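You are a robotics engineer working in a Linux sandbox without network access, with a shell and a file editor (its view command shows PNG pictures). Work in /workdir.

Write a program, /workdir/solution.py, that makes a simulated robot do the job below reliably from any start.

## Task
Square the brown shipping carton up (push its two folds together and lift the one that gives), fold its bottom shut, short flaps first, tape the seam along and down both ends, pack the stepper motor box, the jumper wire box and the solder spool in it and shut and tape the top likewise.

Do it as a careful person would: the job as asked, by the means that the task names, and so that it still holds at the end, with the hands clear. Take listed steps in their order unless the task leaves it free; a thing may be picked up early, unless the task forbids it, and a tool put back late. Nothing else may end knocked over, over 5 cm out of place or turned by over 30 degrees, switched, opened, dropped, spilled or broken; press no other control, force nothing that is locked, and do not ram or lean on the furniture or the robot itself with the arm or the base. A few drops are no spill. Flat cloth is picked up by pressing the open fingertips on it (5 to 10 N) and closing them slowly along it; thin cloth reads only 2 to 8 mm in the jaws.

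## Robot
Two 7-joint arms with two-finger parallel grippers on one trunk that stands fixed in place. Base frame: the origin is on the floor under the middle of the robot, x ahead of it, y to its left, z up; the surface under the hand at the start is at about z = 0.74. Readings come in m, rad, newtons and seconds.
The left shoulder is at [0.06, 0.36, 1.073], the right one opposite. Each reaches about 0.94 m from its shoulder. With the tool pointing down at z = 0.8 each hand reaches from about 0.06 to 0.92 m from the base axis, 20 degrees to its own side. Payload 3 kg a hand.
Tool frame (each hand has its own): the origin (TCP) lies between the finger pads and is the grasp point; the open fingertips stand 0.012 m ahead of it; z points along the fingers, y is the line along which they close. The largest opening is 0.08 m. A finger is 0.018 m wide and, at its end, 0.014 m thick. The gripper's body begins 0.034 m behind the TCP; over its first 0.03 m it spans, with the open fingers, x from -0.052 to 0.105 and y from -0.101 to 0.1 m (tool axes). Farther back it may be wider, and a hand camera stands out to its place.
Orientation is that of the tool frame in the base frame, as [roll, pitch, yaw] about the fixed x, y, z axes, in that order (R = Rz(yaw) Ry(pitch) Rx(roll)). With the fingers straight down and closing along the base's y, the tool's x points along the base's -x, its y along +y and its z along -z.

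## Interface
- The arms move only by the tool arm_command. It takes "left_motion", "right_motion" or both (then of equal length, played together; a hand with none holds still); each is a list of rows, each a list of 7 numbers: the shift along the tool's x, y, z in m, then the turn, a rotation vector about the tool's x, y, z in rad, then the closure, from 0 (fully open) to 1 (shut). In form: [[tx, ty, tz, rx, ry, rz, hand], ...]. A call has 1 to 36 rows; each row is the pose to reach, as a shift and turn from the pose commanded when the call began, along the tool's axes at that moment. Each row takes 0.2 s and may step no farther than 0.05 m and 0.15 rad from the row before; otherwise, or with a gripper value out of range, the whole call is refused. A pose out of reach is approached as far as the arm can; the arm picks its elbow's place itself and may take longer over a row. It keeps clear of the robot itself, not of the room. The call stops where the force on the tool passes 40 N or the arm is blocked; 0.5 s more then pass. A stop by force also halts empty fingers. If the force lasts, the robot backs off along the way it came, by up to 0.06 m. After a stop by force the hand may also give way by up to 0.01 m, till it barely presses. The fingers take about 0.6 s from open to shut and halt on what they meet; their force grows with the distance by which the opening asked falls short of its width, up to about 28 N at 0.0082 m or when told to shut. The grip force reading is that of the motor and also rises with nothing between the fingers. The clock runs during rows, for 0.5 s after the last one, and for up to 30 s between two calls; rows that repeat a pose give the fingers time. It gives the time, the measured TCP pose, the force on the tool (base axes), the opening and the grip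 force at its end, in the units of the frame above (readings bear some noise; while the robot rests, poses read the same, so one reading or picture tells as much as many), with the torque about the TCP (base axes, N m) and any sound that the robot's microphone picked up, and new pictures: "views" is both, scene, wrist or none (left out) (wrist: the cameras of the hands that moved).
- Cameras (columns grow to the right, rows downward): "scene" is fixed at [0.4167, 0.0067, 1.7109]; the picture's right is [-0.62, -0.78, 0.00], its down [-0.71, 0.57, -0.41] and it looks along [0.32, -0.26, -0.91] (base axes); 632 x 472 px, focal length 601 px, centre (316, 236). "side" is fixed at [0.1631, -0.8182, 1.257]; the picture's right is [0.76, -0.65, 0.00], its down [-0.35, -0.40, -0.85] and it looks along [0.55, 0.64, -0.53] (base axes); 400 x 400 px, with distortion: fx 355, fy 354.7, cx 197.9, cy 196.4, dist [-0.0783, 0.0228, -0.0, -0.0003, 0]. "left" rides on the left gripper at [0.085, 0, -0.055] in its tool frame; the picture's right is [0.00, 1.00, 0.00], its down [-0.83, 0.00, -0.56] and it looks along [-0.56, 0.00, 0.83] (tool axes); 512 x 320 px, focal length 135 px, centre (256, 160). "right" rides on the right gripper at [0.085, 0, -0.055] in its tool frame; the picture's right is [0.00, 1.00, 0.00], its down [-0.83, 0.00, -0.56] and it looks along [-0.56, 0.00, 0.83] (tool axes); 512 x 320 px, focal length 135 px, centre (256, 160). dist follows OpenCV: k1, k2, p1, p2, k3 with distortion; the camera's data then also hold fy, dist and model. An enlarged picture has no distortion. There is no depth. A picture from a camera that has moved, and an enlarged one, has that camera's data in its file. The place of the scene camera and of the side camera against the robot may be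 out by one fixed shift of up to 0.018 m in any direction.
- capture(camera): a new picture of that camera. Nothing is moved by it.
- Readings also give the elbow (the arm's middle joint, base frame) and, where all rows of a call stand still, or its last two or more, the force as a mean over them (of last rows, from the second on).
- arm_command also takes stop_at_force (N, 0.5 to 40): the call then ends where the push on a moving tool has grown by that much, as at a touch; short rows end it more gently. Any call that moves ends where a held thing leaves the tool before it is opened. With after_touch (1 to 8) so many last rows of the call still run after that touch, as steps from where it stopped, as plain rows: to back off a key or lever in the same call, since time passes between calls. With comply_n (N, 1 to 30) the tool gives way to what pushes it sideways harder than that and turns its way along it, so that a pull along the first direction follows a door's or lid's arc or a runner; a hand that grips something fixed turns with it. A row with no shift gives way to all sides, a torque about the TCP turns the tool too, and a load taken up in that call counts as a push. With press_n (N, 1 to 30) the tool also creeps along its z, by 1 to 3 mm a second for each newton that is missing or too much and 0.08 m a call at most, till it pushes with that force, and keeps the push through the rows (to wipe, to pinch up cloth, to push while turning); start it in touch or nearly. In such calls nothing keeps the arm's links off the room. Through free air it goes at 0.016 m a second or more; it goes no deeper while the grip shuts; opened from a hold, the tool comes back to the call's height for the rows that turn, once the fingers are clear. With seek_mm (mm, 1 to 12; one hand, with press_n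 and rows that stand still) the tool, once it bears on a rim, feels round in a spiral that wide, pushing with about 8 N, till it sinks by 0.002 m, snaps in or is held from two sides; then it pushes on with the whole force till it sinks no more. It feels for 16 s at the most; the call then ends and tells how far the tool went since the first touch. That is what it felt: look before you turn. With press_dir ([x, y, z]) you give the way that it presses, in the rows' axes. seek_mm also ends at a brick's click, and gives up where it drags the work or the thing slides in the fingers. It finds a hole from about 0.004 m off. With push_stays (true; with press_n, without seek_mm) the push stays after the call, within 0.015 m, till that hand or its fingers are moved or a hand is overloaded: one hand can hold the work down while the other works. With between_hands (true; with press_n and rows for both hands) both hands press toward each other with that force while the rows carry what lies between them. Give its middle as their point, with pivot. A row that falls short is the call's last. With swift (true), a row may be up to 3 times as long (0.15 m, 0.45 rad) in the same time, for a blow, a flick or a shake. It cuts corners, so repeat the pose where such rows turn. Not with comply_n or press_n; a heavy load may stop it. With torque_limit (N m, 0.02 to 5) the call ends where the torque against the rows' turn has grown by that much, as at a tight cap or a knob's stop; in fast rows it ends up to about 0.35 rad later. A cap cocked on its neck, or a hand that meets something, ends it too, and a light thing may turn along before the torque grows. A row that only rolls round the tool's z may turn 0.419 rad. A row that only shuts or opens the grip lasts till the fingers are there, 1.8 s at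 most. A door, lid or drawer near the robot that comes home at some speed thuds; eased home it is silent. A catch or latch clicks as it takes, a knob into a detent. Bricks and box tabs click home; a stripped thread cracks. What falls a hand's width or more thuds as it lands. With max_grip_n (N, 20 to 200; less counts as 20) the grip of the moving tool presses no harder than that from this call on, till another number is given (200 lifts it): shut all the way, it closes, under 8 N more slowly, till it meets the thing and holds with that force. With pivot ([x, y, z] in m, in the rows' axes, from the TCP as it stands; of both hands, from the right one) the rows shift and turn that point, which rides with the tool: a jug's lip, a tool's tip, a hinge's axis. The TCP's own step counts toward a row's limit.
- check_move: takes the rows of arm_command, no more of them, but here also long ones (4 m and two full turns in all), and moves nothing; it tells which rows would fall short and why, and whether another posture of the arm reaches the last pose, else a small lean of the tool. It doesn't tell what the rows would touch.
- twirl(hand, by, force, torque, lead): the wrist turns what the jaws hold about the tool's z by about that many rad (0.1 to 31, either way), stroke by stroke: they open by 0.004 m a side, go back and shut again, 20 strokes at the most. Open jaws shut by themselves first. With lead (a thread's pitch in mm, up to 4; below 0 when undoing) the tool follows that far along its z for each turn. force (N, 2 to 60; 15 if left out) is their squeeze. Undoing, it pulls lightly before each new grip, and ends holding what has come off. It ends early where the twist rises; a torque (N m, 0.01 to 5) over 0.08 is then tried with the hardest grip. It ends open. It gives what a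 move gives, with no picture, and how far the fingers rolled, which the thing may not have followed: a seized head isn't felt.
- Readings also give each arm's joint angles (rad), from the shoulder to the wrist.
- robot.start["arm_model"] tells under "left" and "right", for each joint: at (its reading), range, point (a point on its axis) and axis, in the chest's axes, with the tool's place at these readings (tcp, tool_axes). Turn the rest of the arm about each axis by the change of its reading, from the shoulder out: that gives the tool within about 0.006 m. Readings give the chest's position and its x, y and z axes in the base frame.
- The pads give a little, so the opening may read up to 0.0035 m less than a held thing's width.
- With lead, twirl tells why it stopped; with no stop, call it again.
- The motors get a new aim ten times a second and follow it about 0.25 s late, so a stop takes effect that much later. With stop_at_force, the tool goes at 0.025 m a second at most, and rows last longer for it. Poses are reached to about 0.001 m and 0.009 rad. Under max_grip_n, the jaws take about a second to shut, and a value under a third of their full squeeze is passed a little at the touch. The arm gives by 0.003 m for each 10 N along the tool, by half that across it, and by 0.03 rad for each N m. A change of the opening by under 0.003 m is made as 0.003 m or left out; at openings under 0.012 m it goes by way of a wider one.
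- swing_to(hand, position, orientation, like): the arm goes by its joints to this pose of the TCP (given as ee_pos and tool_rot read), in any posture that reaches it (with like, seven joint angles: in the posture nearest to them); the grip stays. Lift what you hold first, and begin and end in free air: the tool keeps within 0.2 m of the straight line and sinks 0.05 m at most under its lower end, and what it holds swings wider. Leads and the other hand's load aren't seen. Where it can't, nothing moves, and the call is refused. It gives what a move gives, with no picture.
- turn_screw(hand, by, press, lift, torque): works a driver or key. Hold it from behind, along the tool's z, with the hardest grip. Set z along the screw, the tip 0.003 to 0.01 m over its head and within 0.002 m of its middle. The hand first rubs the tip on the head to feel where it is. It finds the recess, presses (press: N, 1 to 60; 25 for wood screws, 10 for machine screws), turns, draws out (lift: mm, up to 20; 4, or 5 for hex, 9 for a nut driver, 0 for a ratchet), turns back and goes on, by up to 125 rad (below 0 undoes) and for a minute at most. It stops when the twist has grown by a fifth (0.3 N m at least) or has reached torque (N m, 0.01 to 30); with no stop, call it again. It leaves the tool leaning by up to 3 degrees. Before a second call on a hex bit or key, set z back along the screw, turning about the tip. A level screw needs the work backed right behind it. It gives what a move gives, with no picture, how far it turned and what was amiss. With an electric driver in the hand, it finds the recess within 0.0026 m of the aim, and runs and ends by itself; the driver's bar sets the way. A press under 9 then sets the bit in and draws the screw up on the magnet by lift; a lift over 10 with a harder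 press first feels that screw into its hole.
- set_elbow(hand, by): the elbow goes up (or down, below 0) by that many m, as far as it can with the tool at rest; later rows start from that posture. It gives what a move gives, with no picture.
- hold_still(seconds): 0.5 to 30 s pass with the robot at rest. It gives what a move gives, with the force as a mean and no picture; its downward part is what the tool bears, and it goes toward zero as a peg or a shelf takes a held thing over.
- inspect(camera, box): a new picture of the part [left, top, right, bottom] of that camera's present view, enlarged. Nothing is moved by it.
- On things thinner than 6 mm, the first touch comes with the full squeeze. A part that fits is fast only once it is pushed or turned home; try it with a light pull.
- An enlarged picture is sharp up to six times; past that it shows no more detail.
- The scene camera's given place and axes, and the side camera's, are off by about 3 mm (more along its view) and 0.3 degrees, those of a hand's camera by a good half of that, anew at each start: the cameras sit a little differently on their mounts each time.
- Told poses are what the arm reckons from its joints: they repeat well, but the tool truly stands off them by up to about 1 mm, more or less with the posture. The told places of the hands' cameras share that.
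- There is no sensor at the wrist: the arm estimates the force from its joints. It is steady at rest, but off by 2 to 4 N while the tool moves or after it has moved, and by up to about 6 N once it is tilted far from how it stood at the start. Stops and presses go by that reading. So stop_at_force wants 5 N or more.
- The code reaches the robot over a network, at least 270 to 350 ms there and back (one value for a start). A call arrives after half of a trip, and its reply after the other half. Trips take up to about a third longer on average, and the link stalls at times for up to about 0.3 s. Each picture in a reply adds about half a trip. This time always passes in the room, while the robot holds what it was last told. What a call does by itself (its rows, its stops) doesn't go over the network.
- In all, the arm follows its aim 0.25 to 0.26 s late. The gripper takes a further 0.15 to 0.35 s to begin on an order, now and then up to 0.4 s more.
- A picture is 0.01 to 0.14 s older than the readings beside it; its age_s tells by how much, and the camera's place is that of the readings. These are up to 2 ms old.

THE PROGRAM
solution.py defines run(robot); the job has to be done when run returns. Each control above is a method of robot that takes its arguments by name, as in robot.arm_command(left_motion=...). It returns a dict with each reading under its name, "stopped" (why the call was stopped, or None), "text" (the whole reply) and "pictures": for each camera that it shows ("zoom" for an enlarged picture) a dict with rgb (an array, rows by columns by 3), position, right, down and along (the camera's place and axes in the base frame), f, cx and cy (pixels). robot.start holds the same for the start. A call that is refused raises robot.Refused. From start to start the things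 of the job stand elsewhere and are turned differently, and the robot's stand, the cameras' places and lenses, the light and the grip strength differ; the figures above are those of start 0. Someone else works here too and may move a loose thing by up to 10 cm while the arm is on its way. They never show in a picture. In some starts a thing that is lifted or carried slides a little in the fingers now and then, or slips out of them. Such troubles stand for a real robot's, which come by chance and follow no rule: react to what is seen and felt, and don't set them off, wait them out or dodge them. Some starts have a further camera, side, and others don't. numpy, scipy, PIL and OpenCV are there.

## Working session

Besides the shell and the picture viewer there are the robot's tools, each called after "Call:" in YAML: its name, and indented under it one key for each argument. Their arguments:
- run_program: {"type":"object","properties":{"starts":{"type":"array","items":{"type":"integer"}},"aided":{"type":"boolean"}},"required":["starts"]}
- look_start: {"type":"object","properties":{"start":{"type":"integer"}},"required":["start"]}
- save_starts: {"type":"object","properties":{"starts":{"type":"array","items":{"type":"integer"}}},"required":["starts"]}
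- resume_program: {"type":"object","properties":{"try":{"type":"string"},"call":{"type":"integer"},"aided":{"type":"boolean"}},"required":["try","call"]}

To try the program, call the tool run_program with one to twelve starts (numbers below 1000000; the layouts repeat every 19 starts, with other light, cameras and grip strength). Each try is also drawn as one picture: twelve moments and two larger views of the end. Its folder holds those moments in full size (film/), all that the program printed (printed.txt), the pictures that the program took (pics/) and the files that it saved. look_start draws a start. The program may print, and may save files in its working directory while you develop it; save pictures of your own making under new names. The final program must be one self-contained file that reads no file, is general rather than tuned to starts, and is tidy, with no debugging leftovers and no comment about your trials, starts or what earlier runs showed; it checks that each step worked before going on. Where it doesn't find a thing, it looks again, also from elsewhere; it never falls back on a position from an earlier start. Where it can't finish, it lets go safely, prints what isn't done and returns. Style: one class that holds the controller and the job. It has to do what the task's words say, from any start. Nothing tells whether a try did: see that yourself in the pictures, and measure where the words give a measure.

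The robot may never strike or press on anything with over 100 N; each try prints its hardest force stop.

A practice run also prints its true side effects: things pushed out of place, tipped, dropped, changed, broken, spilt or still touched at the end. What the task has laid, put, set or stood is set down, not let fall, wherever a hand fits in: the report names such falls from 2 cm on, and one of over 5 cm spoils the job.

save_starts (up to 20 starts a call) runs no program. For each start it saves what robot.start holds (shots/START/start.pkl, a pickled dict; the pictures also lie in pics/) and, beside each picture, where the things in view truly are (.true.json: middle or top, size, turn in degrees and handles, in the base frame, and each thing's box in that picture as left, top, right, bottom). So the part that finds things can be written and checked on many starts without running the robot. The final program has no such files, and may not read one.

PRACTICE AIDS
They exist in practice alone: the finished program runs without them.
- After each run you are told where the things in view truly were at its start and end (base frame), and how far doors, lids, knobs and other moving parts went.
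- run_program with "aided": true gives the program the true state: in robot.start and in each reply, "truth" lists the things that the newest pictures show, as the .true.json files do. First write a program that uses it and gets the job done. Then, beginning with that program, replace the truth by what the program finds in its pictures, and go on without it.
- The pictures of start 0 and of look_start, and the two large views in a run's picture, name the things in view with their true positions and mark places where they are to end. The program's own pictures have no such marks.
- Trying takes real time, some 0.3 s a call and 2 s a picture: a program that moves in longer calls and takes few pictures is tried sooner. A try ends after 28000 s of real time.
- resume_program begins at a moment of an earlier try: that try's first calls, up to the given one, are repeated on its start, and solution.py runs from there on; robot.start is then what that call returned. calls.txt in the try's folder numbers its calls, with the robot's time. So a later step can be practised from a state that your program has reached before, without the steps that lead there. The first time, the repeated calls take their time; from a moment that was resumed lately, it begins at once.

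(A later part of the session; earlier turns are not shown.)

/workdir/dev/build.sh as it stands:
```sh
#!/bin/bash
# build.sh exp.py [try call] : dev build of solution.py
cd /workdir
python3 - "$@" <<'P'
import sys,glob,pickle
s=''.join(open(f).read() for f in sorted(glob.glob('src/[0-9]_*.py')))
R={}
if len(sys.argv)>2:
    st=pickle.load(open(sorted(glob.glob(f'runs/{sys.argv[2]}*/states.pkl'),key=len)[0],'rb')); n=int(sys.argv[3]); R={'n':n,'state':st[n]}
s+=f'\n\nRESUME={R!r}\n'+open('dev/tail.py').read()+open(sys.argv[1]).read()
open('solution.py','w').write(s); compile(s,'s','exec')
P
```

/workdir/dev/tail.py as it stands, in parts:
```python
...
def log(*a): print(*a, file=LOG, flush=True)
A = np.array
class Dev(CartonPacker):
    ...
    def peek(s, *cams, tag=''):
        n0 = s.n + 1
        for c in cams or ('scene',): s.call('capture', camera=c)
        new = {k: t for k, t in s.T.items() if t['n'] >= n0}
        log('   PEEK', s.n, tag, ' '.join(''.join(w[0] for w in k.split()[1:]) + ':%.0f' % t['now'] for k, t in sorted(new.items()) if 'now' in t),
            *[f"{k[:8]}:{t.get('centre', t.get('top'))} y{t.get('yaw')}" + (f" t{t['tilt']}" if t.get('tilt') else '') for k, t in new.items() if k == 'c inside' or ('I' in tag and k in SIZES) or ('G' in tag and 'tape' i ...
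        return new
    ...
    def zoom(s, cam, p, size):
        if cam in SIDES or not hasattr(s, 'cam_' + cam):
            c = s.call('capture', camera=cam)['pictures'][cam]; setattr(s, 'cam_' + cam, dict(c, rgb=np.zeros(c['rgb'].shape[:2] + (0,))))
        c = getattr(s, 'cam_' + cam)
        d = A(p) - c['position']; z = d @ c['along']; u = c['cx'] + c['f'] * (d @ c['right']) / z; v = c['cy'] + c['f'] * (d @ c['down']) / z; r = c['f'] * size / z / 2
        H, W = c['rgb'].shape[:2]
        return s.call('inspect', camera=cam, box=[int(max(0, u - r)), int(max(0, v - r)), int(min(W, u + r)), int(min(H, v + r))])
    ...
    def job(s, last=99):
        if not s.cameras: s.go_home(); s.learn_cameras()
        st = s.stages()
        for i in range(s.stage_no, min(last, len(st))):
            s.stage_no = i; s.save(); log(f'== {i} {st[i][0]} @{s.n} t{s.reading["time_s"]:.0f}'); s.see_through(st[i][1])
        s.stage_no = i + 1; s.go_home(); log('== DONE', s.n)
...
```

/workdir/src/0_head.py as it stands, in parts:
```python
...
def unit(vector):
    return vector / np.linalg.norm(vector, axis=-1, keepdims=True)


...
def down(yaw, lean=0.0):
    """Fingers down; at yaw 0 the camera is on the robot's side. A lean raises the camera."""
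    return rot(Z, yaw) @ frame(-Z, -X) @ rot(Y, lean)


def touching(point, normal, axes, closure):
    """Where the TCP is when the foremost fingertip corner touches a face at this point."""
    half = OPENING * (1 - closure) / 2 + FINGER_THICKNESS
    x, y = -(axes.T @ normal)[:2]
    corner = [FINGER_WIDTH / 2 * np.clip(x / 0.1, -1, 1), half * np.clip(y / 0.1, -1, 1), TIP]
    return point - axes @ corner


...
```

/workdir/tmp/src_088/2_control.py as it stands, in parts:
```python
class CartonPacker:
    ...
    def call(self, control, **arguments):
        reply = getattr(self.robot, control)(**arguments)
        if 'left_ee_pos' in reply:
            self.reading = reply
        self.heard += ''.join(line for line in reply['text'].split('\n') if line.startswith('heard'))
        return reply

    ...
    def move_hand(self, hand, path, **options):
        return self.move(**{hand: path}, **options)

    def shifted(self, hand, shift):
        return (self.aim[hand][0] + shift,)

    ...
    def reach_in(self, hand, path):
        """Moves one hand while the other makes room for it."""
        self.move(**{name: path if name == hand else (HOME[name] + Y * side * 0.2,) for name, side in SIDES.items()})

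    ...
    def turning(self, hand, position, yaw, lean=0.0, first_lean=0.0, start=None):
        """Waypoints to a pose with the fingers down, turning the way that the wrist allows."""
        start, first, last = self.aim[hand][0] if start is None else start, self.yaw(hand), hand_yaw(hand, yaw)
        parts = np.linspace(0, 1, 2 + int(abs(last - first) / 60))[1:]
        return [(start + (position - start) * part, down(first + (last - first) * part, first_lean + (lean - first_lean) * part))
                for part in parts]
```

```bash
cd /workdir; grep -a -n "^==" runs/089_start33/log.txt | tail -4;  awk '/== 13/,0' runs/089_start33/log.txt | grep -av "^   s[0-9]" | cut -c1-190 | tail -75
```

```text
290:== 10 pack the stepper motor box @380 t592
308:== 11 fold the top's short flaps @400 t627
323:== 12 fold the top's long flaps @421 t666
335:== 13 tape the top @438 t692
#470 t752 go_home |r e[1,1,-1] F[0,1,2]
   m472 meas sr q81 (0.826,-0.133,-115,270,23,0) d0 tape gun
!! Starting over, since a move was cut short (a pose is out of reach).
#473 t757 topple_gun |r e[0,0,0] F[-2,0,-1] right hand out of reach (row 10: the arm is stretched; short by 0.006 m and 0.017 rad)
#474 t759 back_off |l e[0,0,0] F[1,0,0] |r e[0,0,0] F[0,0,1] right hand out of reach (row 4: the arm is stretched; short by 0.023 m and 0.0 rad)
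#475 t762 go_home |r e[0,-1,1] F[-1,1,0]
#476 t764 go_home |r e[1,1,0] F[0,2,0]
   m478 meas sr q81 (0.826,-0.133,-115,270,23,0) d0 tape gun
!! Starting over, since a move was cut short (a pose is out of reach).
#479 t769 topple_gun |r e[0,0,0] F[-1,1,0] right hand out of reach (row 10: the arm is stretched; short by 0.006 m and 0.017 rad)
#480 t771 back_off |l e[0,0,0] F[0,0,0] |r e[0,0,0] F[0,1,-1] right hand out of reach (row 4: the arm is stretched; short by 0.023 m and 0.0 rad)
#481 t774 go_home |r e[1,-2,0] F[0,1,0]
#482 t776 go_home |r e[1,0,0] F[1,0,0]
   m484 meas sr q81 (0.826,-0.133,-115,270,23,0) d0 tape gun
!! Starting over, since a move was cut short (a pose is out of reach).
#485 t781 topple_gun |r e[0,0,0] F[-1,0,2] right hand out of reach (row 10: the arm is stretched; short by 0.006 m and 0.017 rad)
#486 t783 back_off |l e[0,0,0] F[1,0,0] |r e[0,0,0] F[-2,1,0] right hand out of reach (row 4: the arm is stretched; short by 0.023 m and 0.0 rad)
#487 t786 go_home |r e[-1,-1,0] F[-1,1,1]
#488 t789 go_home |r e[0,0,0] F[1,1,1]
   m490 meas sr q81 (0.827,-0.133,-115,270,23,0) d0 tape gun
!! Starting over, since a move was cut short (a pose is out of reach).
#491 t794 topple_gun |r e[0,0,0] F[-1,0,1] right hand out of reach (row 10: the arm is stretched; short by 0.005 m and 0.017 rad)
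#492 t795 back_off |l e[0,0,0] F[-1,-1,0] |r e[0,0,0] F[-1,1,0] right hand out of reach (row 4: the arm is stretched; short by 0.023 m and 0.0 rad)
#493 t798 go_home |r e[1,0,0] F[-2,1,0]
#494 t801 go_home |r e[0,0,0] F[0,2,0]
   m496 meas sr q81 (0.826,-0.133,-115,270,23,0) d1 tape gun
!! Starting over, since a move was cut short (a pose is out of reach).
#497 t806 topple_gun |r e[0,0,0] F[-2,1,0] right hand out of reach (row 10: the arm is stretched; short by 0.004 m and 0.017 rad)
#498 t808 back_off |l e[0,0,0] F[0,0,1] |r e[0,0,0] F[0,1,0] right hand out of reach (row 4: the arm is stretched; short by 0.023 m and 0.0 rad)
#499 t811 go_home |r e[2,0,0] F[-2,1,1]
#500 t814 go_home |r e[1,0,0] F[-2,1,0]
   m502 meas sr q81 (0.827,-0.133,-115,270,23,0) d1 tape gun
!! Starting over, since a move was cut short (a pose is out of reach).
#503 t819 topple_gun |r e[0,0,0] F[-2,0,0] right hand out of reach (row 10: the arm is stretched; short by 0.006 m and 0.017 rad)
#504 t821 back_off |l e[0,0,0] F[0,0,0] |r e[0,0,0] F[0,1,1] right hand out of reach (row 4: the arm is stretched; short by 0.023 m and 0.0 rad)
#505 t823 go_home |r e[-1,-1,-1] F[-2,1,1]
#506 t825 go_home |r e[0,0,0] F[0,2,1]
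   m508 meas sr q81 (0.826,-0.133,-115,270,23,0) d0 tape gun
!! Starting over, since a move was cut short (a pose is out of reach).
#509 t830 topple_gun |r e[0,0,0] F[-1,0,1] right hand out of reach (row 10: the arm is stretched; short by 0.006 m and 0.017 rad)
#510 t832 back_off |l e[0,0,0] F[0,0,0] |r e[0,0,0] F[-1,2,-1] right hand out of reach (row 4: the arm is stretched; short by 0.023 m and 0.0 rad)
#511 t834 go_home |r e[0,0,0] F[-1,1,0]
#512 t837 go_home |r e[0,0,0] F[0,1,1]
   m514 meas sr q81 (0.827,-0.133,-115,270,23,0) d0 tape gun
!! Starting over, since a move was cut short (a pose is out of reach).
#515 t842 topple_gun |r e[0,0,0] F[0,1,1] right hand out of reach (row 10: the arm is stretched; short by 0.006 m and 0.017 rad)
#516 t844 back_off |l e[0,0,0] F[0,-1,1] |r e[0,0,0] F[-1,0,0] right hand out of reach (row 4: the arm is stretched; short by 0.023 m and 0.0 rad)
#517 t846 go_home |r e[0,-1,0] F[1,1,-1]
#518 t848 go_home |r e[0,1,0] F[-1,0,0]
   m520 meas sr q81 (0.826,-0.133,-115,270,23,0) d0 tape gun
!! Starting over, since a move was cut short (a pose is out of reach).
#521 t854 topple_gun |r e[0,0,0] F[-2,1,1] right hand out of reach (row 10: the arm is stretched; short by 0.006 m and 0.017 rad)
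#522 t855 back_off |l e[0,0,0] F[1,1,0] |r e[0,0,0] F[-1,1,-1] right hand out of reach (row 4: the arm is stretched; short by 0.023 m and 0.0 rad)
#523 t858 go_home |r e[-1,-1,0] F[1,1,2]
#524 t860 go_home |r e[1,0,0] F[0,1,0]
   m526 meas sr q81 (0.826,-0.133,-115,270,23,0) d0 tape gun
!! Starting over, since a move was cut short (a pose is out of reach).
#527 t866 topple_gun |r e[0,0,0] F[0,0,0] right hand out of reach (row 10: the arm is stretched; short by 0.005 m and 0.017 rad)
#528 t867 back_off |l e[0,0,0] F[-1,1,0] |r e[0,0,0] F[-1,1,0] right hand out of reach (row 4: the arm is stretched; short by 0.023 m and 0.0 rad)
#529 t870 go_home |r e[-1,0,0] F[-2,1,1]
#530 t872 go_home |r e[0,0,1] F[1,0,1]
   m532 meas sr q81 (0.826,-0.133,-115,270,23,0) d0 tape gun
!! Starting over, since a move was cut short (a pose is out of reach).
 File "solution.py", line 1526, in main
    def main(b): b.job()
                 ~~~~~^^
  File "solution.py", line 1504, in job
    s.stage_no = i; s.save(); log(f'== {i} {st[i][0]} @{s.n} t{s.reading["time_s"]:.0f}'); s.see_through(st[i][1])
                                                                                           ~~~~~~~~~~~~~^^^^^^^^^^
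  File "solution.py", line 1372, in see_through
    raise RuntimeError('it failed again and again')
RuntimeError: it failed again and again

#533 t878 topple_gun |r e[0,0,0] F[0,2,1] right hand out of reach (row 10: the arm is stretched; short by 0.005 m and 0.017 rad)
   PEEK 536 IG bbf:90 btf:46 bw:92 fbf:90 ftf:46 ltf:93 rbf:90 rtf:95 rw:88 stepper :[0.592, -0.065, 0.798] y112.0 c inside:[0.577, -0.042, 0.748] y22.0 jumper w:[0.579, -0.033, 0.759] y22.0
```

```bash
cd /workdir; awk '/== 13/,0' runs/089_start33/log.txt | grep -av "^   s[0-9]" | cut -c1-190 | head -32; python3 - <<'P'
import cv2,numpy as np
ims=[cv2.resize(cv2.imread(f'runs/089_start33/m{n:03d}.jpg'),(1120,350)) for n in (472,)]
cv2.imwrite('tmp/m.png',np.vstack(ims))
P
grep -a -h "meas sr q[5-9].*tape gun" runs/0[678][0-9]*/log.txt | grep -a ",\(90\|180\|270\)," | sed 's/.*q[0-9]* (\([^)]*\)).*/\1/' | awk -F, '{printf "%.2f,%.2f,%d,%d\n",$1,$2,$3/10*1,$4}' | uniq | sort -u | tr '\n' ' '; grep -a "m102\|m10[0-9] \|m11[0-9] " runs/089_start66/log.txt | cut -c1-150
```

```text
== 13 tape the top @438 t692
   m440 meas sr q73 (0.667,-0.607,26,0,0,0) d1 tape gun
   m443 meas slr q92 (0.582,-0.039,22,-2,106,34) d0 standing err(1,2,0.6) T btf:36 bw:92 ftf:34 ltf:93 rtf:95
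#444 t701 hold_flaps_s |l e[0,0,0] F[-1,0,0]
   m447 conf slr q88 (0.583,-0.039,22,-2,106,34) d1 standing err(2,2,0.6) T btf:36 bw:92 ftf:34 lbf:94 ltf:93 rtf:95
#448 t704 hold_flaps_s |l e[0,0,0] F[0,-1,0]
#449 t707 hold_flaps_s |l e[0,-1,5] F[1,1,12]
#450 t710 take_gun |r e[-1,0,1] F[-2,1,1]
   m451 meas r q89 (0.665,-0.608,26,0,0,0) d2 tape gun err(1,2,-0.8)
#452 t713 take_gun |r e[0,0,0] F[1,0,2]
#453 t715 seize |r e[-1,0,0] F[0,0,3] gap21.8
#454 t717 take_gun |r e[0,0,0] F[-2,1,-4] gap21.8
   gunsit 74.0 36
!! Starting over, since a move was cut short (stopped in row 29 (right hand): the held thing left the tool; the commanded pose is now the measured one).
#455 t724 carry_gun |r e[0,0,0] F[-2,-1,0] gap0.0 heard: thud stopped in row 29 (right hand): the held thing left the tool; the commanded pose is now the measured one
#456 t728 back_off |l e[0,0,-3] F[1,-1,0] |r e[0,0,-1] F[-2,-1,1]
#457 t730 go_home |l e[1,0,-2] F[0,-1,0] |r e[1,-1,-1] F[-3,0,2]
#458 t732 go_home |l e[0,0,0] F[-1,0,0]
#459 t734 go_home |r e[0,0,-1] F[0,0,-1]
   m461 meas sr q0 (0.936,-0.366,-97,90,6,0) d363 tape gun
#462 t738 locate |r e[1,0,-1] F[0,0,-1]
   m466 meas sr q81 (0.826,-0.133,245,270,23,0) d2 tape gun
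!! Starting over, since a move was cut short (a pose is out of reach).
#467 t744 topple_gun |r e[0,0,0] F[-1,1,2] right hand out of reach (row 10: the arm is stretched; short by 0.005 m and 0.017 rad)
#468 t746 back_off |l e[1,0,0] F[0,-1,1] |r e[0,0,0] F[-2,0,1] right hand out of reach (row 4: the arm is stretched; short by 0.023 m and 0.0 rad)
#469 t749 go_home |r e[1,1,1] F[-1,1,2]
#470 t752 go_home |r e[1,1,-1] F[0,1,2]
   m472 meas sr q81 (0.826,-0.133,-115,270,23,0) d0 tape gun
!! Starting over, since a move was cut short (a pose is out of reach).
#473 t757 topple_gun |r e[0,0,0] F[-2,0,-1] right hand out of reach (row 10: the arm is stretched; short by 0.006 m and 0.017 rad)
#474 t759 back_off |l e[0,0,0] F[1,0,0] |r e[0,0,0] F[0,0,1] right hand out of reach (row 4: the arm is stretched; short by 0.023 m and 0.0 rad)
#475 t762 go_home |r e[0,-1,1] F[-1,1,0]
0.34,-0.05,21,270 0.35,-0.05,-14,270 0.51,-0.58,22,270 0.52,-0.39,-6,270 0.52,-0.39,-7,270 0.58,-0.54,7,90 0.59,-0.34,-5,180 0.59,-0.34,30,180 0.60,-0.47,-1,180 0.60,-0.51,-5,180 0.61,-0.48,5,180 0.61,-0.54,9,0 0.61,-0.55,7,180 0.62,-0.45,16,180 0.62,-0.47,1,180 0.62,-0.52,4,180 0.63,-0.41,16,180 0.63,-0.42,16,180 0.63,-0.43,16,180 0.63,-0.44,16,180 0.63,-0.52,6,180 0.64,-0.47,-1,270 0.65,-0.51,14,270 0.67,-0.27,34,180 0.69,-0.61,5,270 0.70,-0.18,25,270 0.70,-0.55,33,270 0.70,-0.69,3,90 0.73,-0.27,18,270 0.74,-0.16,24,270 0.75,-0.33,17,270 0.76,-0.33,18,270 0.77,-0.33,18,270 0.82,-0.16,20,270 0.83,-0.13,-11,270 0.83,-0.13,24,270 0.90,-0.01,-6,180 0.90,-0.01,29,180    m100 meas sl q78 (0.681,0.214,-270) d4 solder s err(3,3,0.0)
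   m102 meas sl q38 (0.521,0.252,256) d62 stepper  err(3,0,-88.9)
   m107 meas sl q84 (0.519,0.255,345) d2 stepper  err(1,3,0.2)
   m109 take l q84 (0.519,0.249,345) d6 stepper  err(1,-3,0.3)
```

View /workdir/tmp/m.png

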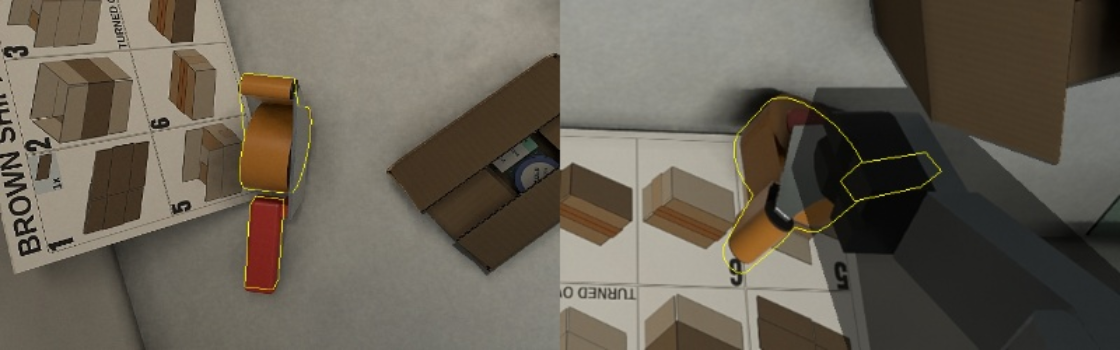

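```bash
cd /workdir; cat > dev/x.py <<'P'
def main(b):
    def slide(name, point, shift, hand, yaw, lean):
        log('slide', point, shift, hand, yaw, lean)
        press, back = touching(point, Z, down(yaw, lean), 0.85) - Z * 0.003, down(yaw, lean) @ Z * -0.09
        b.reach_in(hand, b.turning(hand, press + back + Z * 0.12, yaw, lean) + [(press + back, None, 0.85)])
        b.move_hand(hand, [(press + back / 6, None, None, 0.07), (press, None, None, 0.015)])
        for k in range(1, 9):
            b.peek('left', tag='I')
            if not b.move_hand(hand, [(press + unit(shift) * 0.006 * k, None, None, 0.03)], may_stop=True): break
            if k in (2, 4): b.zoom('side', point, 0.25)
        raise SystemError('end')
    b.slide_item = slide
    b.job()
P
dev/build.sh dev/x.py 089_start58 60; grep -a "^#5[5-9]\|^#6[0-9]" runs/089_start58/log.txt | cut -c1-100
```

```text
#55 t92 shift_item |l e[0,0,1] F[-1,-1,0] gap52.2
#56 t94 set_down |l e[0,0,0] F[-1,-1,1] gap52.2 stopped in row 6 (left hand): the force on the tool 
#57 t96 release |l e[0,0,0] F[0,-1,1]
#58 t98 set_down |l e[0,0,0] F[-2,1,1]
#59 t100 go_home |l e[1,0,0] F[-1,1,1] |r e[-1,0,0] F[-2,0,-1]
#60 t102 go_home |l e[0,0,0] F[0,0,0]
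#61 t103 go_home |r e[0,1,0] F[-1,-1,0]
```

```bash
cd /workdir; dev/build.sh dev/x.py 089_start58 61
```

```text
(no output)
```

Call:
resume_program:
  try: "089_start58"
  call: 61
  aided: true

```text
start 58: the program ran to its end; ended at 122 s after 16 calls; force stops 1, the hardest at 40 N; side effects: boxed stepper is still touched; picture: runs/093_start58/film.png
truly, at the start (base frame, m): stepper motor box middle [0.751, -0.094, 0.764], turned 139.0 degrees; brown shipping carton inside top [0.529, -0.103, 0.818], turned 160.0 degrees; jumper wire box middle [0.696, 0.024, 0.755], turned 73.0 degrees; solder spool middle [0.505, 0.133, 0.755], turned -120.0 degrees; brown shipping carton left top flap middle [0.518, -0.237, 0.748], turned to 0.0 degrees (shut 90.0, open 0.0); brown shipping carton front top flap middle [0.484, -0.229, 0.742], turned to 0.0 degrees (shut 90.0, open 0.0); brown shipping carton left wall middle [0.547, -0.157, 0.748], turned to 2.0 degrees (shut 90.0, open 0.0); red tape gun middle [0.636, -0.584, 0.769], turned 12.0 degrees; brown shipping carton back top flap middle [0.343, -0.178, 0.751], turned to 0.0 degrees (shut 90.0, open 0.0); brown shipping carton left bottom flap middle [0.575, -0.077, 0.748], turned to 0.0 degrees (shut 90.0, open 0.0); purple resistor block middle [0.612, 0.468, 0.765], turned -90.0 degrees; blue resistor block middle [0.682, 0.468, 0.765], turned -90.0 degrees; brown shipping carton front bottom flap middle [0.543, -0.061, 0.742], turned to 0.0 degrees (shut 90.0, open 0.0); brown shipping carton back wall middle [0.372, -0.095, 0.751], turned to 178.0 degrees (shut 90.0, open 0.0); brown shipping carton back bottom flap middle [0.402, -0.011, 0.751], turned to 0.0 degrees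 (shut 90.0, open 0.0); transistor block middle [0.612, 0.52, 0.766], turned -90.0 degrees
truly, at the end (base frame, m): stepper motor box middle [0.751, -0.094, 0.764], turned 139.0 degrees; brown shipping carton inside top [0.529, -0.103, 0.818], turned 160.0 degrees; jumper wire box middle [0.78, 0.199, 0.755], turned 90.0 degrees; solder spool middle [0.681, 0.209, 0.755], turned -60.0 degrees; brown shipping carton left bottom flap middle [0.575, -0.077, 0.748], turned to 0.0 degrees (shut 90.0, open 0.0); leaflet middle [0.918, -0.207, 0.873], turned -91.0 degrees; brown shipping carton front bottom flap middle [0.543, -0.061, 0.742], turned to 0.0 degrees (shut 90.0, open 0.0); brown shipping carton left wall middle [0.547, -0.157, 0.748], turned to 2.0 degrees (shut 90.0, open 0.0); brown shipping carton left top flap middle [0.518, -0.237, 0.748], turned to 0.0 degrees (shut 90.0, open 0.0); brown shipping carton front top flap middle [0.484, -0.229, 0.742], turned to 0.0 degrees (shut 90.0, open 0.0); brown shipping carton back bottom flap middle [0.402, -0.011, 0.751], turned to 0.0 degrees (shut 90.0, open 0.0); brown shipping carton back wall middle [0.372, -0.095, 0.751], turned to 178.0 degrees (shut 90.0, open 0.0); red tape gun middle [0.636, -0.584, 0.769], turned 12.0 degrees; brown shipping carton right bottom flap middle [0.368, -0.003, 0.744], turned to -0.0 degrees (shut 90.0, open 0.0); brown shipping carton right wall middle [0.339, -0.083, 0.744], turned to 2.0 degrees (shut 90.0, open 0.0); brown shipping carton back top flap middle [0.343, -0.178, 0.751], turned to 0.0 degrees (shut 90.0, open 0.0)
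truly, parts that move: brown shipping carton left top flap turns from 90 (shut) to 0 (open) degrees: 0 at the start, 0 to 0 on the way, 0 at the end; brown shipping carton front top flap turns from 90 (shut) to 0 (open) degrees: 0 at the start, 0 to 0 on the way, 0 at the end; brown shipping carton left wall turns from 90 (shut) to 0 (open) degrees: 2 at the start, 2 to 2 on the way, 2 at the end; brown shipping carton back top flap turns from 90 (shut) to 0 (open) degrees: 0 at the start, 0 to 0 on the way, 0 at the end; brown shipping carton left bottom flap turns from 90 (shut) to 0 (open) degrees: 0 at the start, 0 to 0 on the way, 0 at the end; brown shipping carton front bottom flap turns from 90 (shut) to 0 (open) degrees: 0 at the start, 0 to 0 on the way, 0 at the end; brown shipping carton back wall turns from 90 (shut) to 0 (open) degrees: 178 at the start, 178 to 178 on the way, 178 at the end; brown shipping carton back bottom flap turns from 90 (shut) to 0 (open) degrees: 0 at the start, 0 to 0 on the way, 0 at the end
```

```bash
cd /workdir; d=$(ls -d runs/090*); grep -a -A30 "^slide" $d/log.txt | cut -c1-220; ls $d/pics | tail -30 | tr '\n' ' '
```

```text
ls: cannot access 'runs/090*': No such file or directory
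grep: /log.txt: No such file or directory
ls: cannot access '/pics': No such file or directory
```

```bash
cd /workdir; d=$(ls -d runs/093*); grep -a -A30 "^slide" $d/log.txt | cut -c1-220; ls $d/pics | tail -30 | tr '\n' ' '
```

```text
slide [ 0.7411 -0.0852  0.788 ] [-0.0424  0.0424  0.    ] left 0 -15
#71 t114 reach_in |l e[0,-1,0] F[0,-1,0] |r e[0,0,0] F[-1,0,-1]
#72 t118 slide |l e[0,-1,3] F[-1,2,2]
   PEEK 73 I bbf:0 btf:0 bw:178 fbf:0 ftf:0 lbf:0 ltf:0 lw:2 rbf:-0 rw:2 stepper :[0.751, -0.094, 0.764] y139.0 c inside:[0.529, -0.103, 0.818] y160.0 jumper w:[0.78, 0.199, 0.755] y90.0 solder s:[0.681, 0.209, 0.755] y-
py", line 1364, in see_through
    if stage():
       ~~~~~^^
  File "solution.py", line 1229, in square_carton
    if self.lay_ready():
       ~~~~~~~~~~~~~~^^
  File "solution.py", line 1211, in lay_ready
    self.make_way(self.in_the_way, self.flat_lane[:1], aside=True)
    ~~~~~~~~~~~~~^^^^^^^^^^^^^^^^^^^^^^^^^^^^^^^^^^^^^^^^^^^^^^^^^
  File "solution.py", line 1119, in make_way
    action()
    ~~~~~~^^
  File "solution.py", line 1536, in slide
    raise SystemError('end')
SystemError: end

#74 t120 slide |l e[0,0,0] F[0,0,2] stopped in row 1 (left hand): the force on the tool passed its limit at 40 N (the readings are from after the stop); the commanded pose is n
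   PEEK 77 IG bbf:0 btf:0 bw:178 fbf:0 ftf:0 lbf:0 ltf:0 lw:2 rbf:-0 rw:2 stepper :[0.751, -0.094, 0.764] y139.0 c inside:[0.529, -0.103, 0.818] y160.0 jumper w:[0.78, 0.199, 0.755] y90.0 solder s:[0.681, 0.209, 0.755] y
077_zoom.json 077_zoom.png 078_zoom.json 078_zoom.png 079_zoom.json 079_zoom.png 081_zoom.json 081_zoom.png 082_zoom.json 082_zoom.png 083_zoom.json 083_zoom.png 084_zoom.json 084_zoom.png 085_zoom.json 085_zoom.png 086_zoom.json 086_zoom.png 090_left.json 090_left.png 092_scene.json 092_scene.png 093_left.json 093_left.png 094_right.json 094_right.png 
```

```bash
cd /workdir; cat > dev/x.py <<'P'
def main(b):
    def slide(name, point, shift, hand, yaw, lean):
        u = unit(shift)
        for lean, depth, closure, off in ((-15, .003, .85, .012), (0, .003, .85, .012), (-15, .003, .85, 0), (-15, .003, .6, .012), (-15, .0015, .85, .012), (-30, .003, .85, .012), (-15, .003, 1, .012), (15, .003, .85, .012)):
            b.peek('left', tag=''); c = A(b.T[name]['centre']); point = c + u * off + Z * 0.024
            log('VAR', lean, depth, closure, off, c, b.T[name].get('tilt'))
            press, back = touching(point, Z, down(yaw, lean), closure) - Z * depth, down(yaw, lean) @ Z * -0.04
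            b.move_hand(hand, [(press + back + Z * 0.03, down(yaw, lean), closure), (press + back,)])
            f0 = A(b.call('hold_still', seconds=.5)['left_force'])
            b.move_hand(hand, [(press + back / 3, None, None, 0.07), (press, None, None, 0.015)])
            r = b.call('hold_still', seconds=.5); log('  F', A(r['left_force']) - f0, r['left_joint angles'], r['left_elbow'])
            b.move_hand(hand, [(press + u * 0.02, None, None, 0.05)], may_stop=True)
            r = b.reading; log('  F', A(r['left_force']) - f0, r['left_joint angles'], r['left_elbow'])
            b.move_hand(hand, [b.shifted(hand, Z * 0.05)])
        b.peek('left', tag=''); log('END', b.T[name]['centre'])
        raise SystemError('end')
    b.slide_item = slide
    b.job()
P
dev/build.sh dev/x.py 089_start58 61
```

```text
(no output)
```

Call:
resume_program:
  try: "089_start58"
  call: 61
  aided: true

```text
start 58: the program ran to its end; ended at 248 s after 104 calls; force stops 2, the hardest at 40 N; side effects: none; picture: runs/094_start58/film.png
truly, at the start (base frame, m): stepper motor box middle [0.751, -0.094, 0.764], turned 139.0 degrees; brown shipping carton inside top [0.529, -0.103, 0.818], turned 160.0 degrees; jumper wire box middle [0.696, 0.024, 0.755], turned 73.0 degrees; solder spool middle [0.505, 0.133, 0.755], turned -120.0 degrees; brown shipping carton left top flap middle [0.518, -0.237, 0.748], turned to 0.0 degrees (shut 90.0, open 0.0); brown shipping carton front top flap middle [0.484, -0.229, 0.742], turned to 0.0 degrees (shut 90.0, open 0.0); brown shipping carton left wall middle [0.547, -0.157, 0.748], turned to 2.0 degrees (shut 90.0, open 0.0); red tape gun middle [0.636, -0.584, 0.769], turned 12.0 degrees;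 brown shipping carton back top flap middle [0.343, -0.178, 0.751], turned to 0.0 degrees (shut 90.0, open 0.0); brown shipping carton left bottom flap middle [0.575, -0.077, 0.748], turned to 0.0 degrees (shut 90.0, open 0.0); purple resistor block middle [0.612, 0.468, 0.765], turned -90.0 degrees; blue resistor block middle [0.682, 0.468, 0.765], turned -90.0 degrees; brown shipping carton front bottom flap middle [0.543, -0.061, 0.742], turned to 0.0 degrees (shut 90.0, open 0.0); brown shipping carton back wall middle [0.372, -0.095, 0.751], turned to 178.0 degrees (shut 90.0, open 0.0); brown shipping carton back bottom flap middle [0.402, -0.011, 0.751], turned to 0.0 degrees (shut 90.0, open 0.0); transistor block middle [0.612, 0.52, 0.766], turned -90.0 degrees
truly, at the end (base frame, m): stepper motor box middle [0.725, -0.001, 0.764], turned 141.0 degrees; brown shipping carton inside top [0.529, -0.103, 0.818], turned 160.0 degrees; jumper wire box middle [0.78, 0.199, 0.755], turned 90.0 degrees; solder spool middle [0.681, 0.209, 0.755], turned -60.0 degrees; brown shipping carton left bottom flap middle [0.575, -0.077, 0.748], turned to 0.0 degrees (shut 90.0, open 0.0); brown shipping carton front bottom flap middle [0.543, -0.061, 0.742], turned to 0.0 degrees (shut 90.0, open 0.0); brown shipping carton left wall middle [0.547, -0.157, 0.748], turned to 2.0 degrees (shut 90.0, open 0.0); leaflet middle [0.918, -0.207, 0.873], turned -91.0 degrees; brown shipping carton back bottom flap middle [0.402, -0.011, 0.751], turned to 0.0 degrees (shut 90.0, open 0.0); brown shipping carton left top flap middle [0.518, -0.237, 0.748], turned to 0.0 degrees (shut 90.0, open 0.0); brown shipping carton front top flap middle [0.484, -0.229, 0.742], turned to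 0.0 degrees (shut 90.0, open 0.0); brown shipping carton right bottom flap middle [0.368, -0.003, 0.744], turned to -0.0 degrees (shut 90.0, open 0.0); brown shipping carton back wall middle [0.372, -0.095, 0.751], turned to 178.0 degrees (shut 90.0, open 0.0); brown shipping carton back top flap middle [0.343, -0.178, 0.751], turned to 0.0 degrees (shut 90.0, open 0.0); brown shipping carton right wall middle [0.339, -0.083, 0.744], turned to 2.0 degrees (shut 90.0, open 0.0); blue resistor block middle [0.682, 0.468, 0.765], turned -90.0 degrees
truly, parts that move: brown shipping carton left top flap turns from 90 (shut) to 0 (open) degrees: 0 at the start, 0 to 0 on the way, 0 at the end; brown shipping carton front top flap turns from 90 (shut) to 0 (open) degrees: 0 at the start, 0 to 0 on the way, 0 at the end; brown shipping carton left wall turns from 90 (shut) to 0 (open) degrees: 2 at the start, 2 to 2 on the way, 2 at the end; brown shipping carton back top flap turns from 90 (shut) to 0 (open) degrees: 0 at the start, 0 to 0 on the way, 0 at the end; brown shipping carton left bottom flap turns from 90 (shut) to 0 (open) degrees: 0 at the start, 0 to 0 on the way, 0 at the end; brown shipping carton front bottom flap turns from 90 (shut) to 0 (open) degrees: 0 at the start, 0 to 0 on the way, 0 at the end; brown shipping carton back wall turns from 90 (shut) to 0 (open) degrees: 178 at the start, 178 to 178 on the way, 178 at the end; brown shipping carton back bottom flap turns from 90 (shut) to 0 (open) degrees: 0 at the start, 0 to 0 on the way, 0 at the end
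```

```bash
cd /workdir; d=$(ls -d runs/094*); grep -a -A300 "^VAR" $d/log.txt | grep -av PEEK | grep -a "^VAR\|^  F\|^END\|stopped\|e\[.*,[1-9]\]" | cut -c1-150
```

```text
VAR -15 0.003 0.85 0.012 [ 0.751 -0.094  0.764] 0
#74 t118 slide |l e[0,-1,3] F[0,0,6]
  F [-0.2  1.6  6.1] [0.466, 1.185, 0.237, 0.958, -0.483, 0.836, 0.831] [0.3399, 0.1979, 1.1179]
  F [2.5 3.2 7.7] [0.438, 1.084, 0.229, 1.15, -0.503, 0.744, 0.871] [0.3389, 0.2093, 1.15]
#76 t121 slide |l e[1,-1,3] F[2,2,8]
!! Starting over, since a move was cut short (stopped in row 2 (left hand): the force on the tool passed its limit at 40 N (the readings are from afte
#77 t122 slide |l e[0,0,0] F[-1,-1,3] stopped in row 2 (left hand): the force on the tool passed its limit at 40 N (the readings are from after the st
#79 t127 go_home |l e[0,0,-1] F[0,0,2]
#80 t130 go_home |l e[0,1,0] F[-1,0,2]
VAR -15 0.003 0.85 0.012 [ 0.743 -0.087  0.764] 0
#91 t141 slide |l e[-1,0,1] F[0,0,1]
!! Starting over, since a move was cut short (stopped in row 7 (left hand): the force on the tool passed its limit at 40 N (the readings are from afte
#93 t145 slide |l e[0,0,0] F[0,0,2] stopped in row 7 (left hand): the force on the tool passed its limit at 40 N (the readings are from after the stop
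#94 t148 back_off |l e[1,1,0] F[-2,0,1] |r e[0,0,0] F[-2,0,0]
#96 t153 go_home |l e[0,-1,0] F[0,1,1]
VAR -15 0.003 0.85 0.012 [ 0.743 -0.087  0.764] 0
#107 t164 slide |l e[0,-1,0] F[-1,1,1]
#109 t168 slide |l e[0,-2,3] F[-2,2,5]
  F [0.  1.3 2.8] [0.45, 1.14, 0.229, 1.042, -0.483, 0.792, 0.838] [0.3409, 0.204, 1.132]
  F [ 3.6 -1.6  4.1] [0.417, 1.072, 0.223, 1.173, -0.494, 0.728, 0.846] [0.341, 0.2151, 1.1541]
#111 t170 slide |l e[1,-2,3] F[2,-1,6]
#112 t172 slide |l e[0,-1,0] F[0,1,2]
VAR 0 0.003 0.85 0.012 [ 0.74  -0.07   0.764] 0
#114 t174 slide |l e[0,0,0] F[0,0,1]
#116 t178 slide |l e[0,0,3] F[-3,0,5]
  F [-3.   0.6  4. ] [0.421, 1.269, 0.304, 0.756, -0.318, 1.152, 0.648] [0.3471, 0.205, 1.0921]
  F [ 3.  -2.7  4.3] [0.368, 1.162, 0.305, 0.96, -0.323, 1.056, 0.654] [0.3512, 0.221, 1.1262]
#118 t181 slide |l e[1,-1,3] F[3,-3,6]
VAR -15 0.003 0.85 0 [ 0.735 -0.052  0.764] 0
#121 t184 slide |l e[-1,0,0] F[-1,1,1]
#123 t188 slide |l e[-1,0,3] F[-1,0,3]
  F [-0.1  0.5  4.2] [0.407, 1.058, 0.225, 1.197, -0.501, 0.719, 0.848] [0.3419, 0.2183, 1.158]
  F [ 3.7 -3.1  4.5] [0.38, 1.005, 0.22, 1.3, -0.508, 0.665, 0.852] [0.341, 0.228, 1.1748]
#125 t191 slide |l e[0,-1,3] F[2,-2,5]
#126 t192 slide |l e[0,0,0] F[0,1,2]
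VAR -15 0.003 0.6 0.012 [ 0.731 -0.034  0.764] 0
#128 t195 slide |l e[-1,0,0] F[1,1,1]
#130 t199 slide |l e[0,0,3] F[0,0,4]
  F [-1.  -0.7  4.6] [0.354, 0.983, 0.232, 1.346, -0.529, 0.649, 0.859] [0.342, 0.2359, 1.1821]
  F [-1.  -1.7  5.1] [0.328, 0.939, 0.227, 1.428, -0.534, 0.606, 0.857] [0.3399, 0.2451, 1.1949]
#132 t201 slide |l e[1,-1,3] F[0,-1,6]
#133 t203 slide |l e[-1,1,-1] F[1,1,1]
VAR -15 0.0015 0.85 0.012 [ 0.728 -0.018  0.764] 0
#137 t208 slide |l e[0,0,1] F[-2,1,7]
  F [-1.3 -1.   0. ] [0.335, 0.946, 0.222, 1.41, -0.511, 0.618, 0.84] [0.3409, 0.2431, 1.192]
  F [-1.9  0.4  1.5] [0.311, 0.906, 0.216, 1.487, -0.517, 0.578, 0.836] [0.3391, 0.2521, 1.2049]
#139 t212 slide |l e[0,0,1] F[-1,1,3]
#140 t214 slide |l e[0,0,1] F[0,1,1]
VAR -30 0.003 0.85 0.012 [ 0.728 -0.017  0.764] 0
#142 t216 slide |l e[0,-1,1] F[1,1,1]
#144 t220 slide |l e[0,-1,3] F[0,0,5]
  F [-1.2  0.8  4.1] [0.518, 0.888, -0.038, 1.56, -0.763, 0.311, 1.192] [0.3199, 0.2149, 1.2081]
  F [0.8 0.1 3.5] [0.513, 0.853, -0.063, 1.628, -0.785, 0.267, 1.208] [0.3169, 0.221, 1.219]
#146 t222 slide |l e[0,-2,3] F[1,0,5]
#147 t224 slide |l e[0,0,0] F[-1,0,1]
VAR -15 0.003 1 0.012 [ 0.725 -0.001  0.764] 0
#149 t226 slide |l e[1,0,1] F[0,1,0] gap0.0
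#151 t230 slide |l e[0,-1,3] F[-8,4,17] gap0.0
  F [-0.4 -1.7  0.1] [0.309, 0.915, 0.225, 1.468, -0.518, 0.597, 0.833] [0.34, 0.251, 1.202]
  F [ 0.2 -1.3  0.5] [0.283, 0.874, 0.22, 1.545, -0.524, 0.557, 0.827] [0.3368, 0.2611, 1.214]
#153 t234 slide |l e[-1,0,4] F[0,0,1]
#154 t235 slide |l e[0,-1,3] F[-1,0,0]
VAR 15 0.003 0.85 0.012 [ 0.725 -0.001  0.764] 0
#156 t238 slide |l e[0,0,4] F[-1,0,2]
#158 t242 slide |l e[0,0,3] F[-1,0,1]
  F [0.7 1.  0.7] [0.297, 1.23, 0.356, 0.801, -0.218, 1.389, 0.527] [0.3613, 0.238, 1.1059]
  F [0.9 0.9 0.5] [0.243, 1.138, 0.36, 0.981, -0.216, 1.311, 0.522] [0.363, 0.2548, 1.136]
#160 t244 slide |l e[-1,0,3] F[0,0,1]
#161 t246 slide |l e[0,-1,4] F[-2,-1,0]
END [0.725, -0.001, 0.764]
  File "solution.py", line 1229, in square_carton
  File "solution.py", line 1211, in lay_ready
  File "solution.py", line 1119, in make_way
  File "solution.py", line 1541, in slide
```

```bash
cd /workdir; python3 - <<'P'
import cv2,numpy as np,glob
d='runs/093_start58/pics/'
a=cv2.resize(cv2.imread(d+'092_scene.png'),(632,472)); b=cv2.resize(cv2.imread(d+'093_left.png'),(512,320)); c=cv2.resize(cv2.imread(d+'094_right.png'),(512,320))
im=np.zeros((640,1144,3),np.uint8); im[:472,:632]=a; im[:320,632:]=b; im[320:,632:]=c
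cv2.imwrite('tmp/m.png',im)
P
ls runs/094_start58/ runs/094_start58/film | tr '\n' ' '
```

```text
runs/094_start58/: calls.txt film film.png log.txt m063.jpg m064.jpg m066.jpg m068.jpg m070.jpg m082.jpg m083.jpg m085.jpg m087.jpg m089.jpg m098.jpg m099.jpg m101.jpg m103.jpg m105.jpg pics printed.txt solution.py states.pkl  runs/094_start58/film: 00_102s.png 01_114s.png 02_121s.png 03_135s.png 04_142s.png 05_160s.png 06_169s.png 07_188s.png 08_199s.png 09_222s.png 10_234s.png 11_248s.png 
```

View /workdir/tmp/m.png

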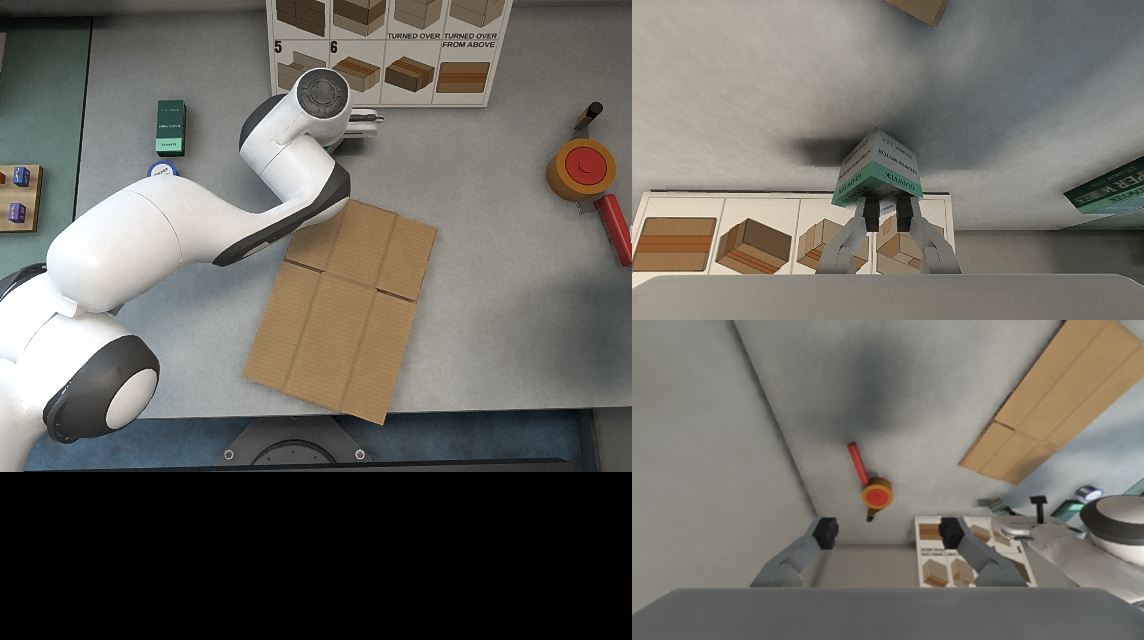

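```bash
cd /workdir; grep -a -h -o "^#[0-9]* t[0-9]* [a-z_]* .*passed its limit at [0-9]* N" runs/*/log.txt | sed 's/^#[0-9]* t[0-9]* \([a-z_]*\) .*at \([0-9]*\) N/\1 \2/' | sort | uniq -c | sort -k2 | tr '\n' ';'; head -5 runs/094_start58/calls.txt; grep -a "^\(77\|93\) " runs/094_start58/calls.txt | cut -c1-400
cat > dev/x.py <<'P'
def main(b):
    def slide(name, point, shift, hand, yaw, lean):
        u = unit(shift)
        def show(tag):
            r = b.reading; log('  J', tag, np.round(r['left_force'], 1), r['left_joint angles'], r['left_elbow'], r['left_ee_pos'], (r['stopped'] or '')[:90])
        press = touching(point, Z, down(yaw, lean), .85) + Z * 0.04
        b.move_hand(hand, [(press + Z * 0.1, down(yaw, lean), .85), (press,)], may_stop=True); show('in')
        for k in range(4):
            b.move_hand(hand, [(press + u * 0.04, None, None, 0.03)], may_stop=True); show('out')
            b.move_hand(hand, [(press - u * 0.01, None, None, 0.03)], may_stop=True); show('back')
        press = press - Z * 0.033
        for k in range(4):
            b.move_hand(hand, [(press + u * 0.04, None, None, 0.03)], may_stop=True); show('lout')
            b.move_hand(hand, [(press - u * 0.01, None, None, 0.03)], may_stop=True); show('lback')
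        b.peek('left', tag=''); log('END', b.T[name]['centre'])
        raise SystemError('end')
    b.slide_item = slide
    b.job()
P
dev/build.sh dev/x.py 089_start58 61
```

```text
      1 fold_long_fl 43;      1 fold_long_fl 44;      3 fold_long_fl 45;      2 fold_long_fl 46;      3 fold_long_fl 47;      2 fold_long_fl 48;      1 fold_long_fl 52;      2 fold_long_fl 53;      1 fold_long_fl 56;      1 fold_long_fl 57;      1 fold_long_fl 59;      1 fold_long_fl 60;      2 fold_long_fl 62;      1 fold_short_f 43;      1 fold_short_f 44;      1 fold_short_f 45;      1 go_home 57;      1 main 42;      2 main 45;      1 main 48;      1 main 49;      1 put_gun_back 40;      1 put_item_bac 40;      1 run_tape 40;      3 slide 40;      1 slide_gun 40;      3 slide_item 40;      2 spread_long_ 40;      1 spread_long_ 46;      1 spread_long_ 53;      2 spread_long_ 55;      1 take_gun 40;      1 turn_flat 40;1 1.9 s arm_command
2 3.5 s swing_to
3 4.9 s swing_to
4 5.3 s capture
5 5.9 s capture
77 121.8 s arm_command
93 144.7 s arm_command
```

Call:
resume_program:
  try: "089_start58"
  call: 61
  aided: true

```text
start 58: the program ran to its end; ended at 161 s after 30 calls; force stops 0; side effects: none; picture: runs/095_start58/film.png
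truly, at the start (base frame, m): stepper motor box middle [0.751, -0.094, 0.764], turned 139.0 degrees; brown shipping carton inside top [0.529, -0.103, 0.818], turned 160.0 degrees; jumper wire box middle [0.696, 0.024, 0.755], turned 73.0 degrees; solder spool middle [0.505, 0.133, 0.755], turned -120.0 degrees; brown shipping carton left top flap middle [0.518, -0.237, 0.748], turned to 0.0 degrees (shut 90.0, open 0.0); brown shipping carton front top flap middle [0.484, -0.229, 0.742], turned to 0.0 degrees (shut 90.0, open 0.0); brown shipping carton left wall middle [0.547, -0.157, 0.748], turned to 2.0 degrees (shut 90.0, open 0.0); red tape gun middle [0.636, -0.584, 0.769], turned 12.0 degrees; brown shipping carton back top flap middle [0.343, -0.178, 0.751], turned to 0.0 degrees (shut 90.0, open 0.0); brown shipping carton left bottom flap middle [0.575, -0.077, 0.748], turned to 0.0 degrees (shut 90.0, open 0.0); purple resistor block middle [0.612, 0.468, 0.765], turned -90.0 degrees; blue resistor block middle [0.682, 0.468, 0.765], turned -90.0 degrees; brown shipping carton front bottom flap middle [0.543, -0.061, 0.742], turned to 0.0 degrees (shut 90.0, open 0.0); brown shipping carton back wall middle [0.372, -0.095, 0.751], turned to 178.0 degrees (shut 90.0, open 0.0); brown shipping carton back bottom flap middle [0.402, -0.011, 0.751], turned to 0.0 degrees (shut 90.0, open 0.0); transistor block middle [0.612, 0.52, 0.766], turned -90.0 degrees
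truly, at the end (base frame, m): stepper motor box middle [0.751, -0.094, 0.764], turned 139.0 degrees; brown shipping carton inside top [0.529, -0.103, 0.818], turned 160.0 degrees; jumper wire box middle [0.78, 0.199, 0.755], turned 90.0 degrees; solder spool middle [0.681, 0.209, 0.755], turned -60.0 degrees; brown shipping carton left bottom flap middle [0.575, -0.077, 0.748], turned to 0.0 degrees (shut 90.0, open 0.0); leaflet middle [0.918, -0.207, 0.873], turned -91.0 degrees; brown shipping carton front bottom flap middle [0.543, -0.061, 0.742], turned to 0.0 degrees (shut 90.0, open 0.0); brown shipping carton left wall middle [0.547, -0.157, 0.748], turned to 2.0 degrees (shut 90.0, open 0.0); brown shipping carton left top flap middle [0.518, -0.237, 0.748], turned to 0.0 degrees (shut 90.0, open 0.0); brown shipping carton front top flap middle [0.484, -0.229, 0.742], turned to 0.0 degrees (shut 90.0, open 0.0); brown shipping carton back bottom flap middle [0.402, -0.011, 0.751], turned to 0.0 degrees (shut 90.0, open 0.0); brown shipping carton back top flap middle [0.343, -0.178, 0.751], turned to 0.0 degrees (shut 90.0, open 0.0); brown shipping carton back wall middle [0.372, -0.095, 0.751], turned to 178.0 degrees (shut 90.0, open 0.0); brown shipping carton right bottom flap middle [0.368, -0.003, 0.744], turned to -0.0 degrees (shut 90.0, open 0.0); brown shipping carton right wall middle [0.339, -0.083, 0.744], turned to 2.0 degrees (shut 90.0, open 0.0); red tape gun middle [0.636, -0.584, 0.769], turned 12.0 degrees
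truly, parts that move: brown shipping carton left top flap turns from 90 (shut) to 0 (open) degrees: 0 at the start, 0 to 0 on the way, 0 at the end; brown shipping carton front top flap turns from 90 (shut) to 0 (open) degrees: 0 at the start, 0 to 0 on the way, 0 at the end; brown shipping carton left wall turns from 90 (shut) to 0 (open) degrees: 2 at the start, 2 to 2 on the way, 2 at the end; brown shipping carton back top flap turns from 90 (shut) to 0 (open) degrees: 0 at the start, 0 to 0 on the way, 0 at the end; brown shipping carton left bottom flap turns from 90 (shut) to 0 (open) degrees: 0 at the start, 0 to 0 on the way, 0 at the end; brown shipping carton front bottom flap turns from 90 (shut) to 0 (open) degrees: 0 at the start, 0 to 0 on the way, 0 at the end; brown shipping carton back wall turns from 90 (shut) to 0 (open) degrees: 178 at the start, 178 to 178 on the way, 178 at the end; brown shipping carton back bottom flap turns from 90 (shut) to 0 (open) degrees: 0 at the start, 0 to 0 on the way, 0 at the end
```

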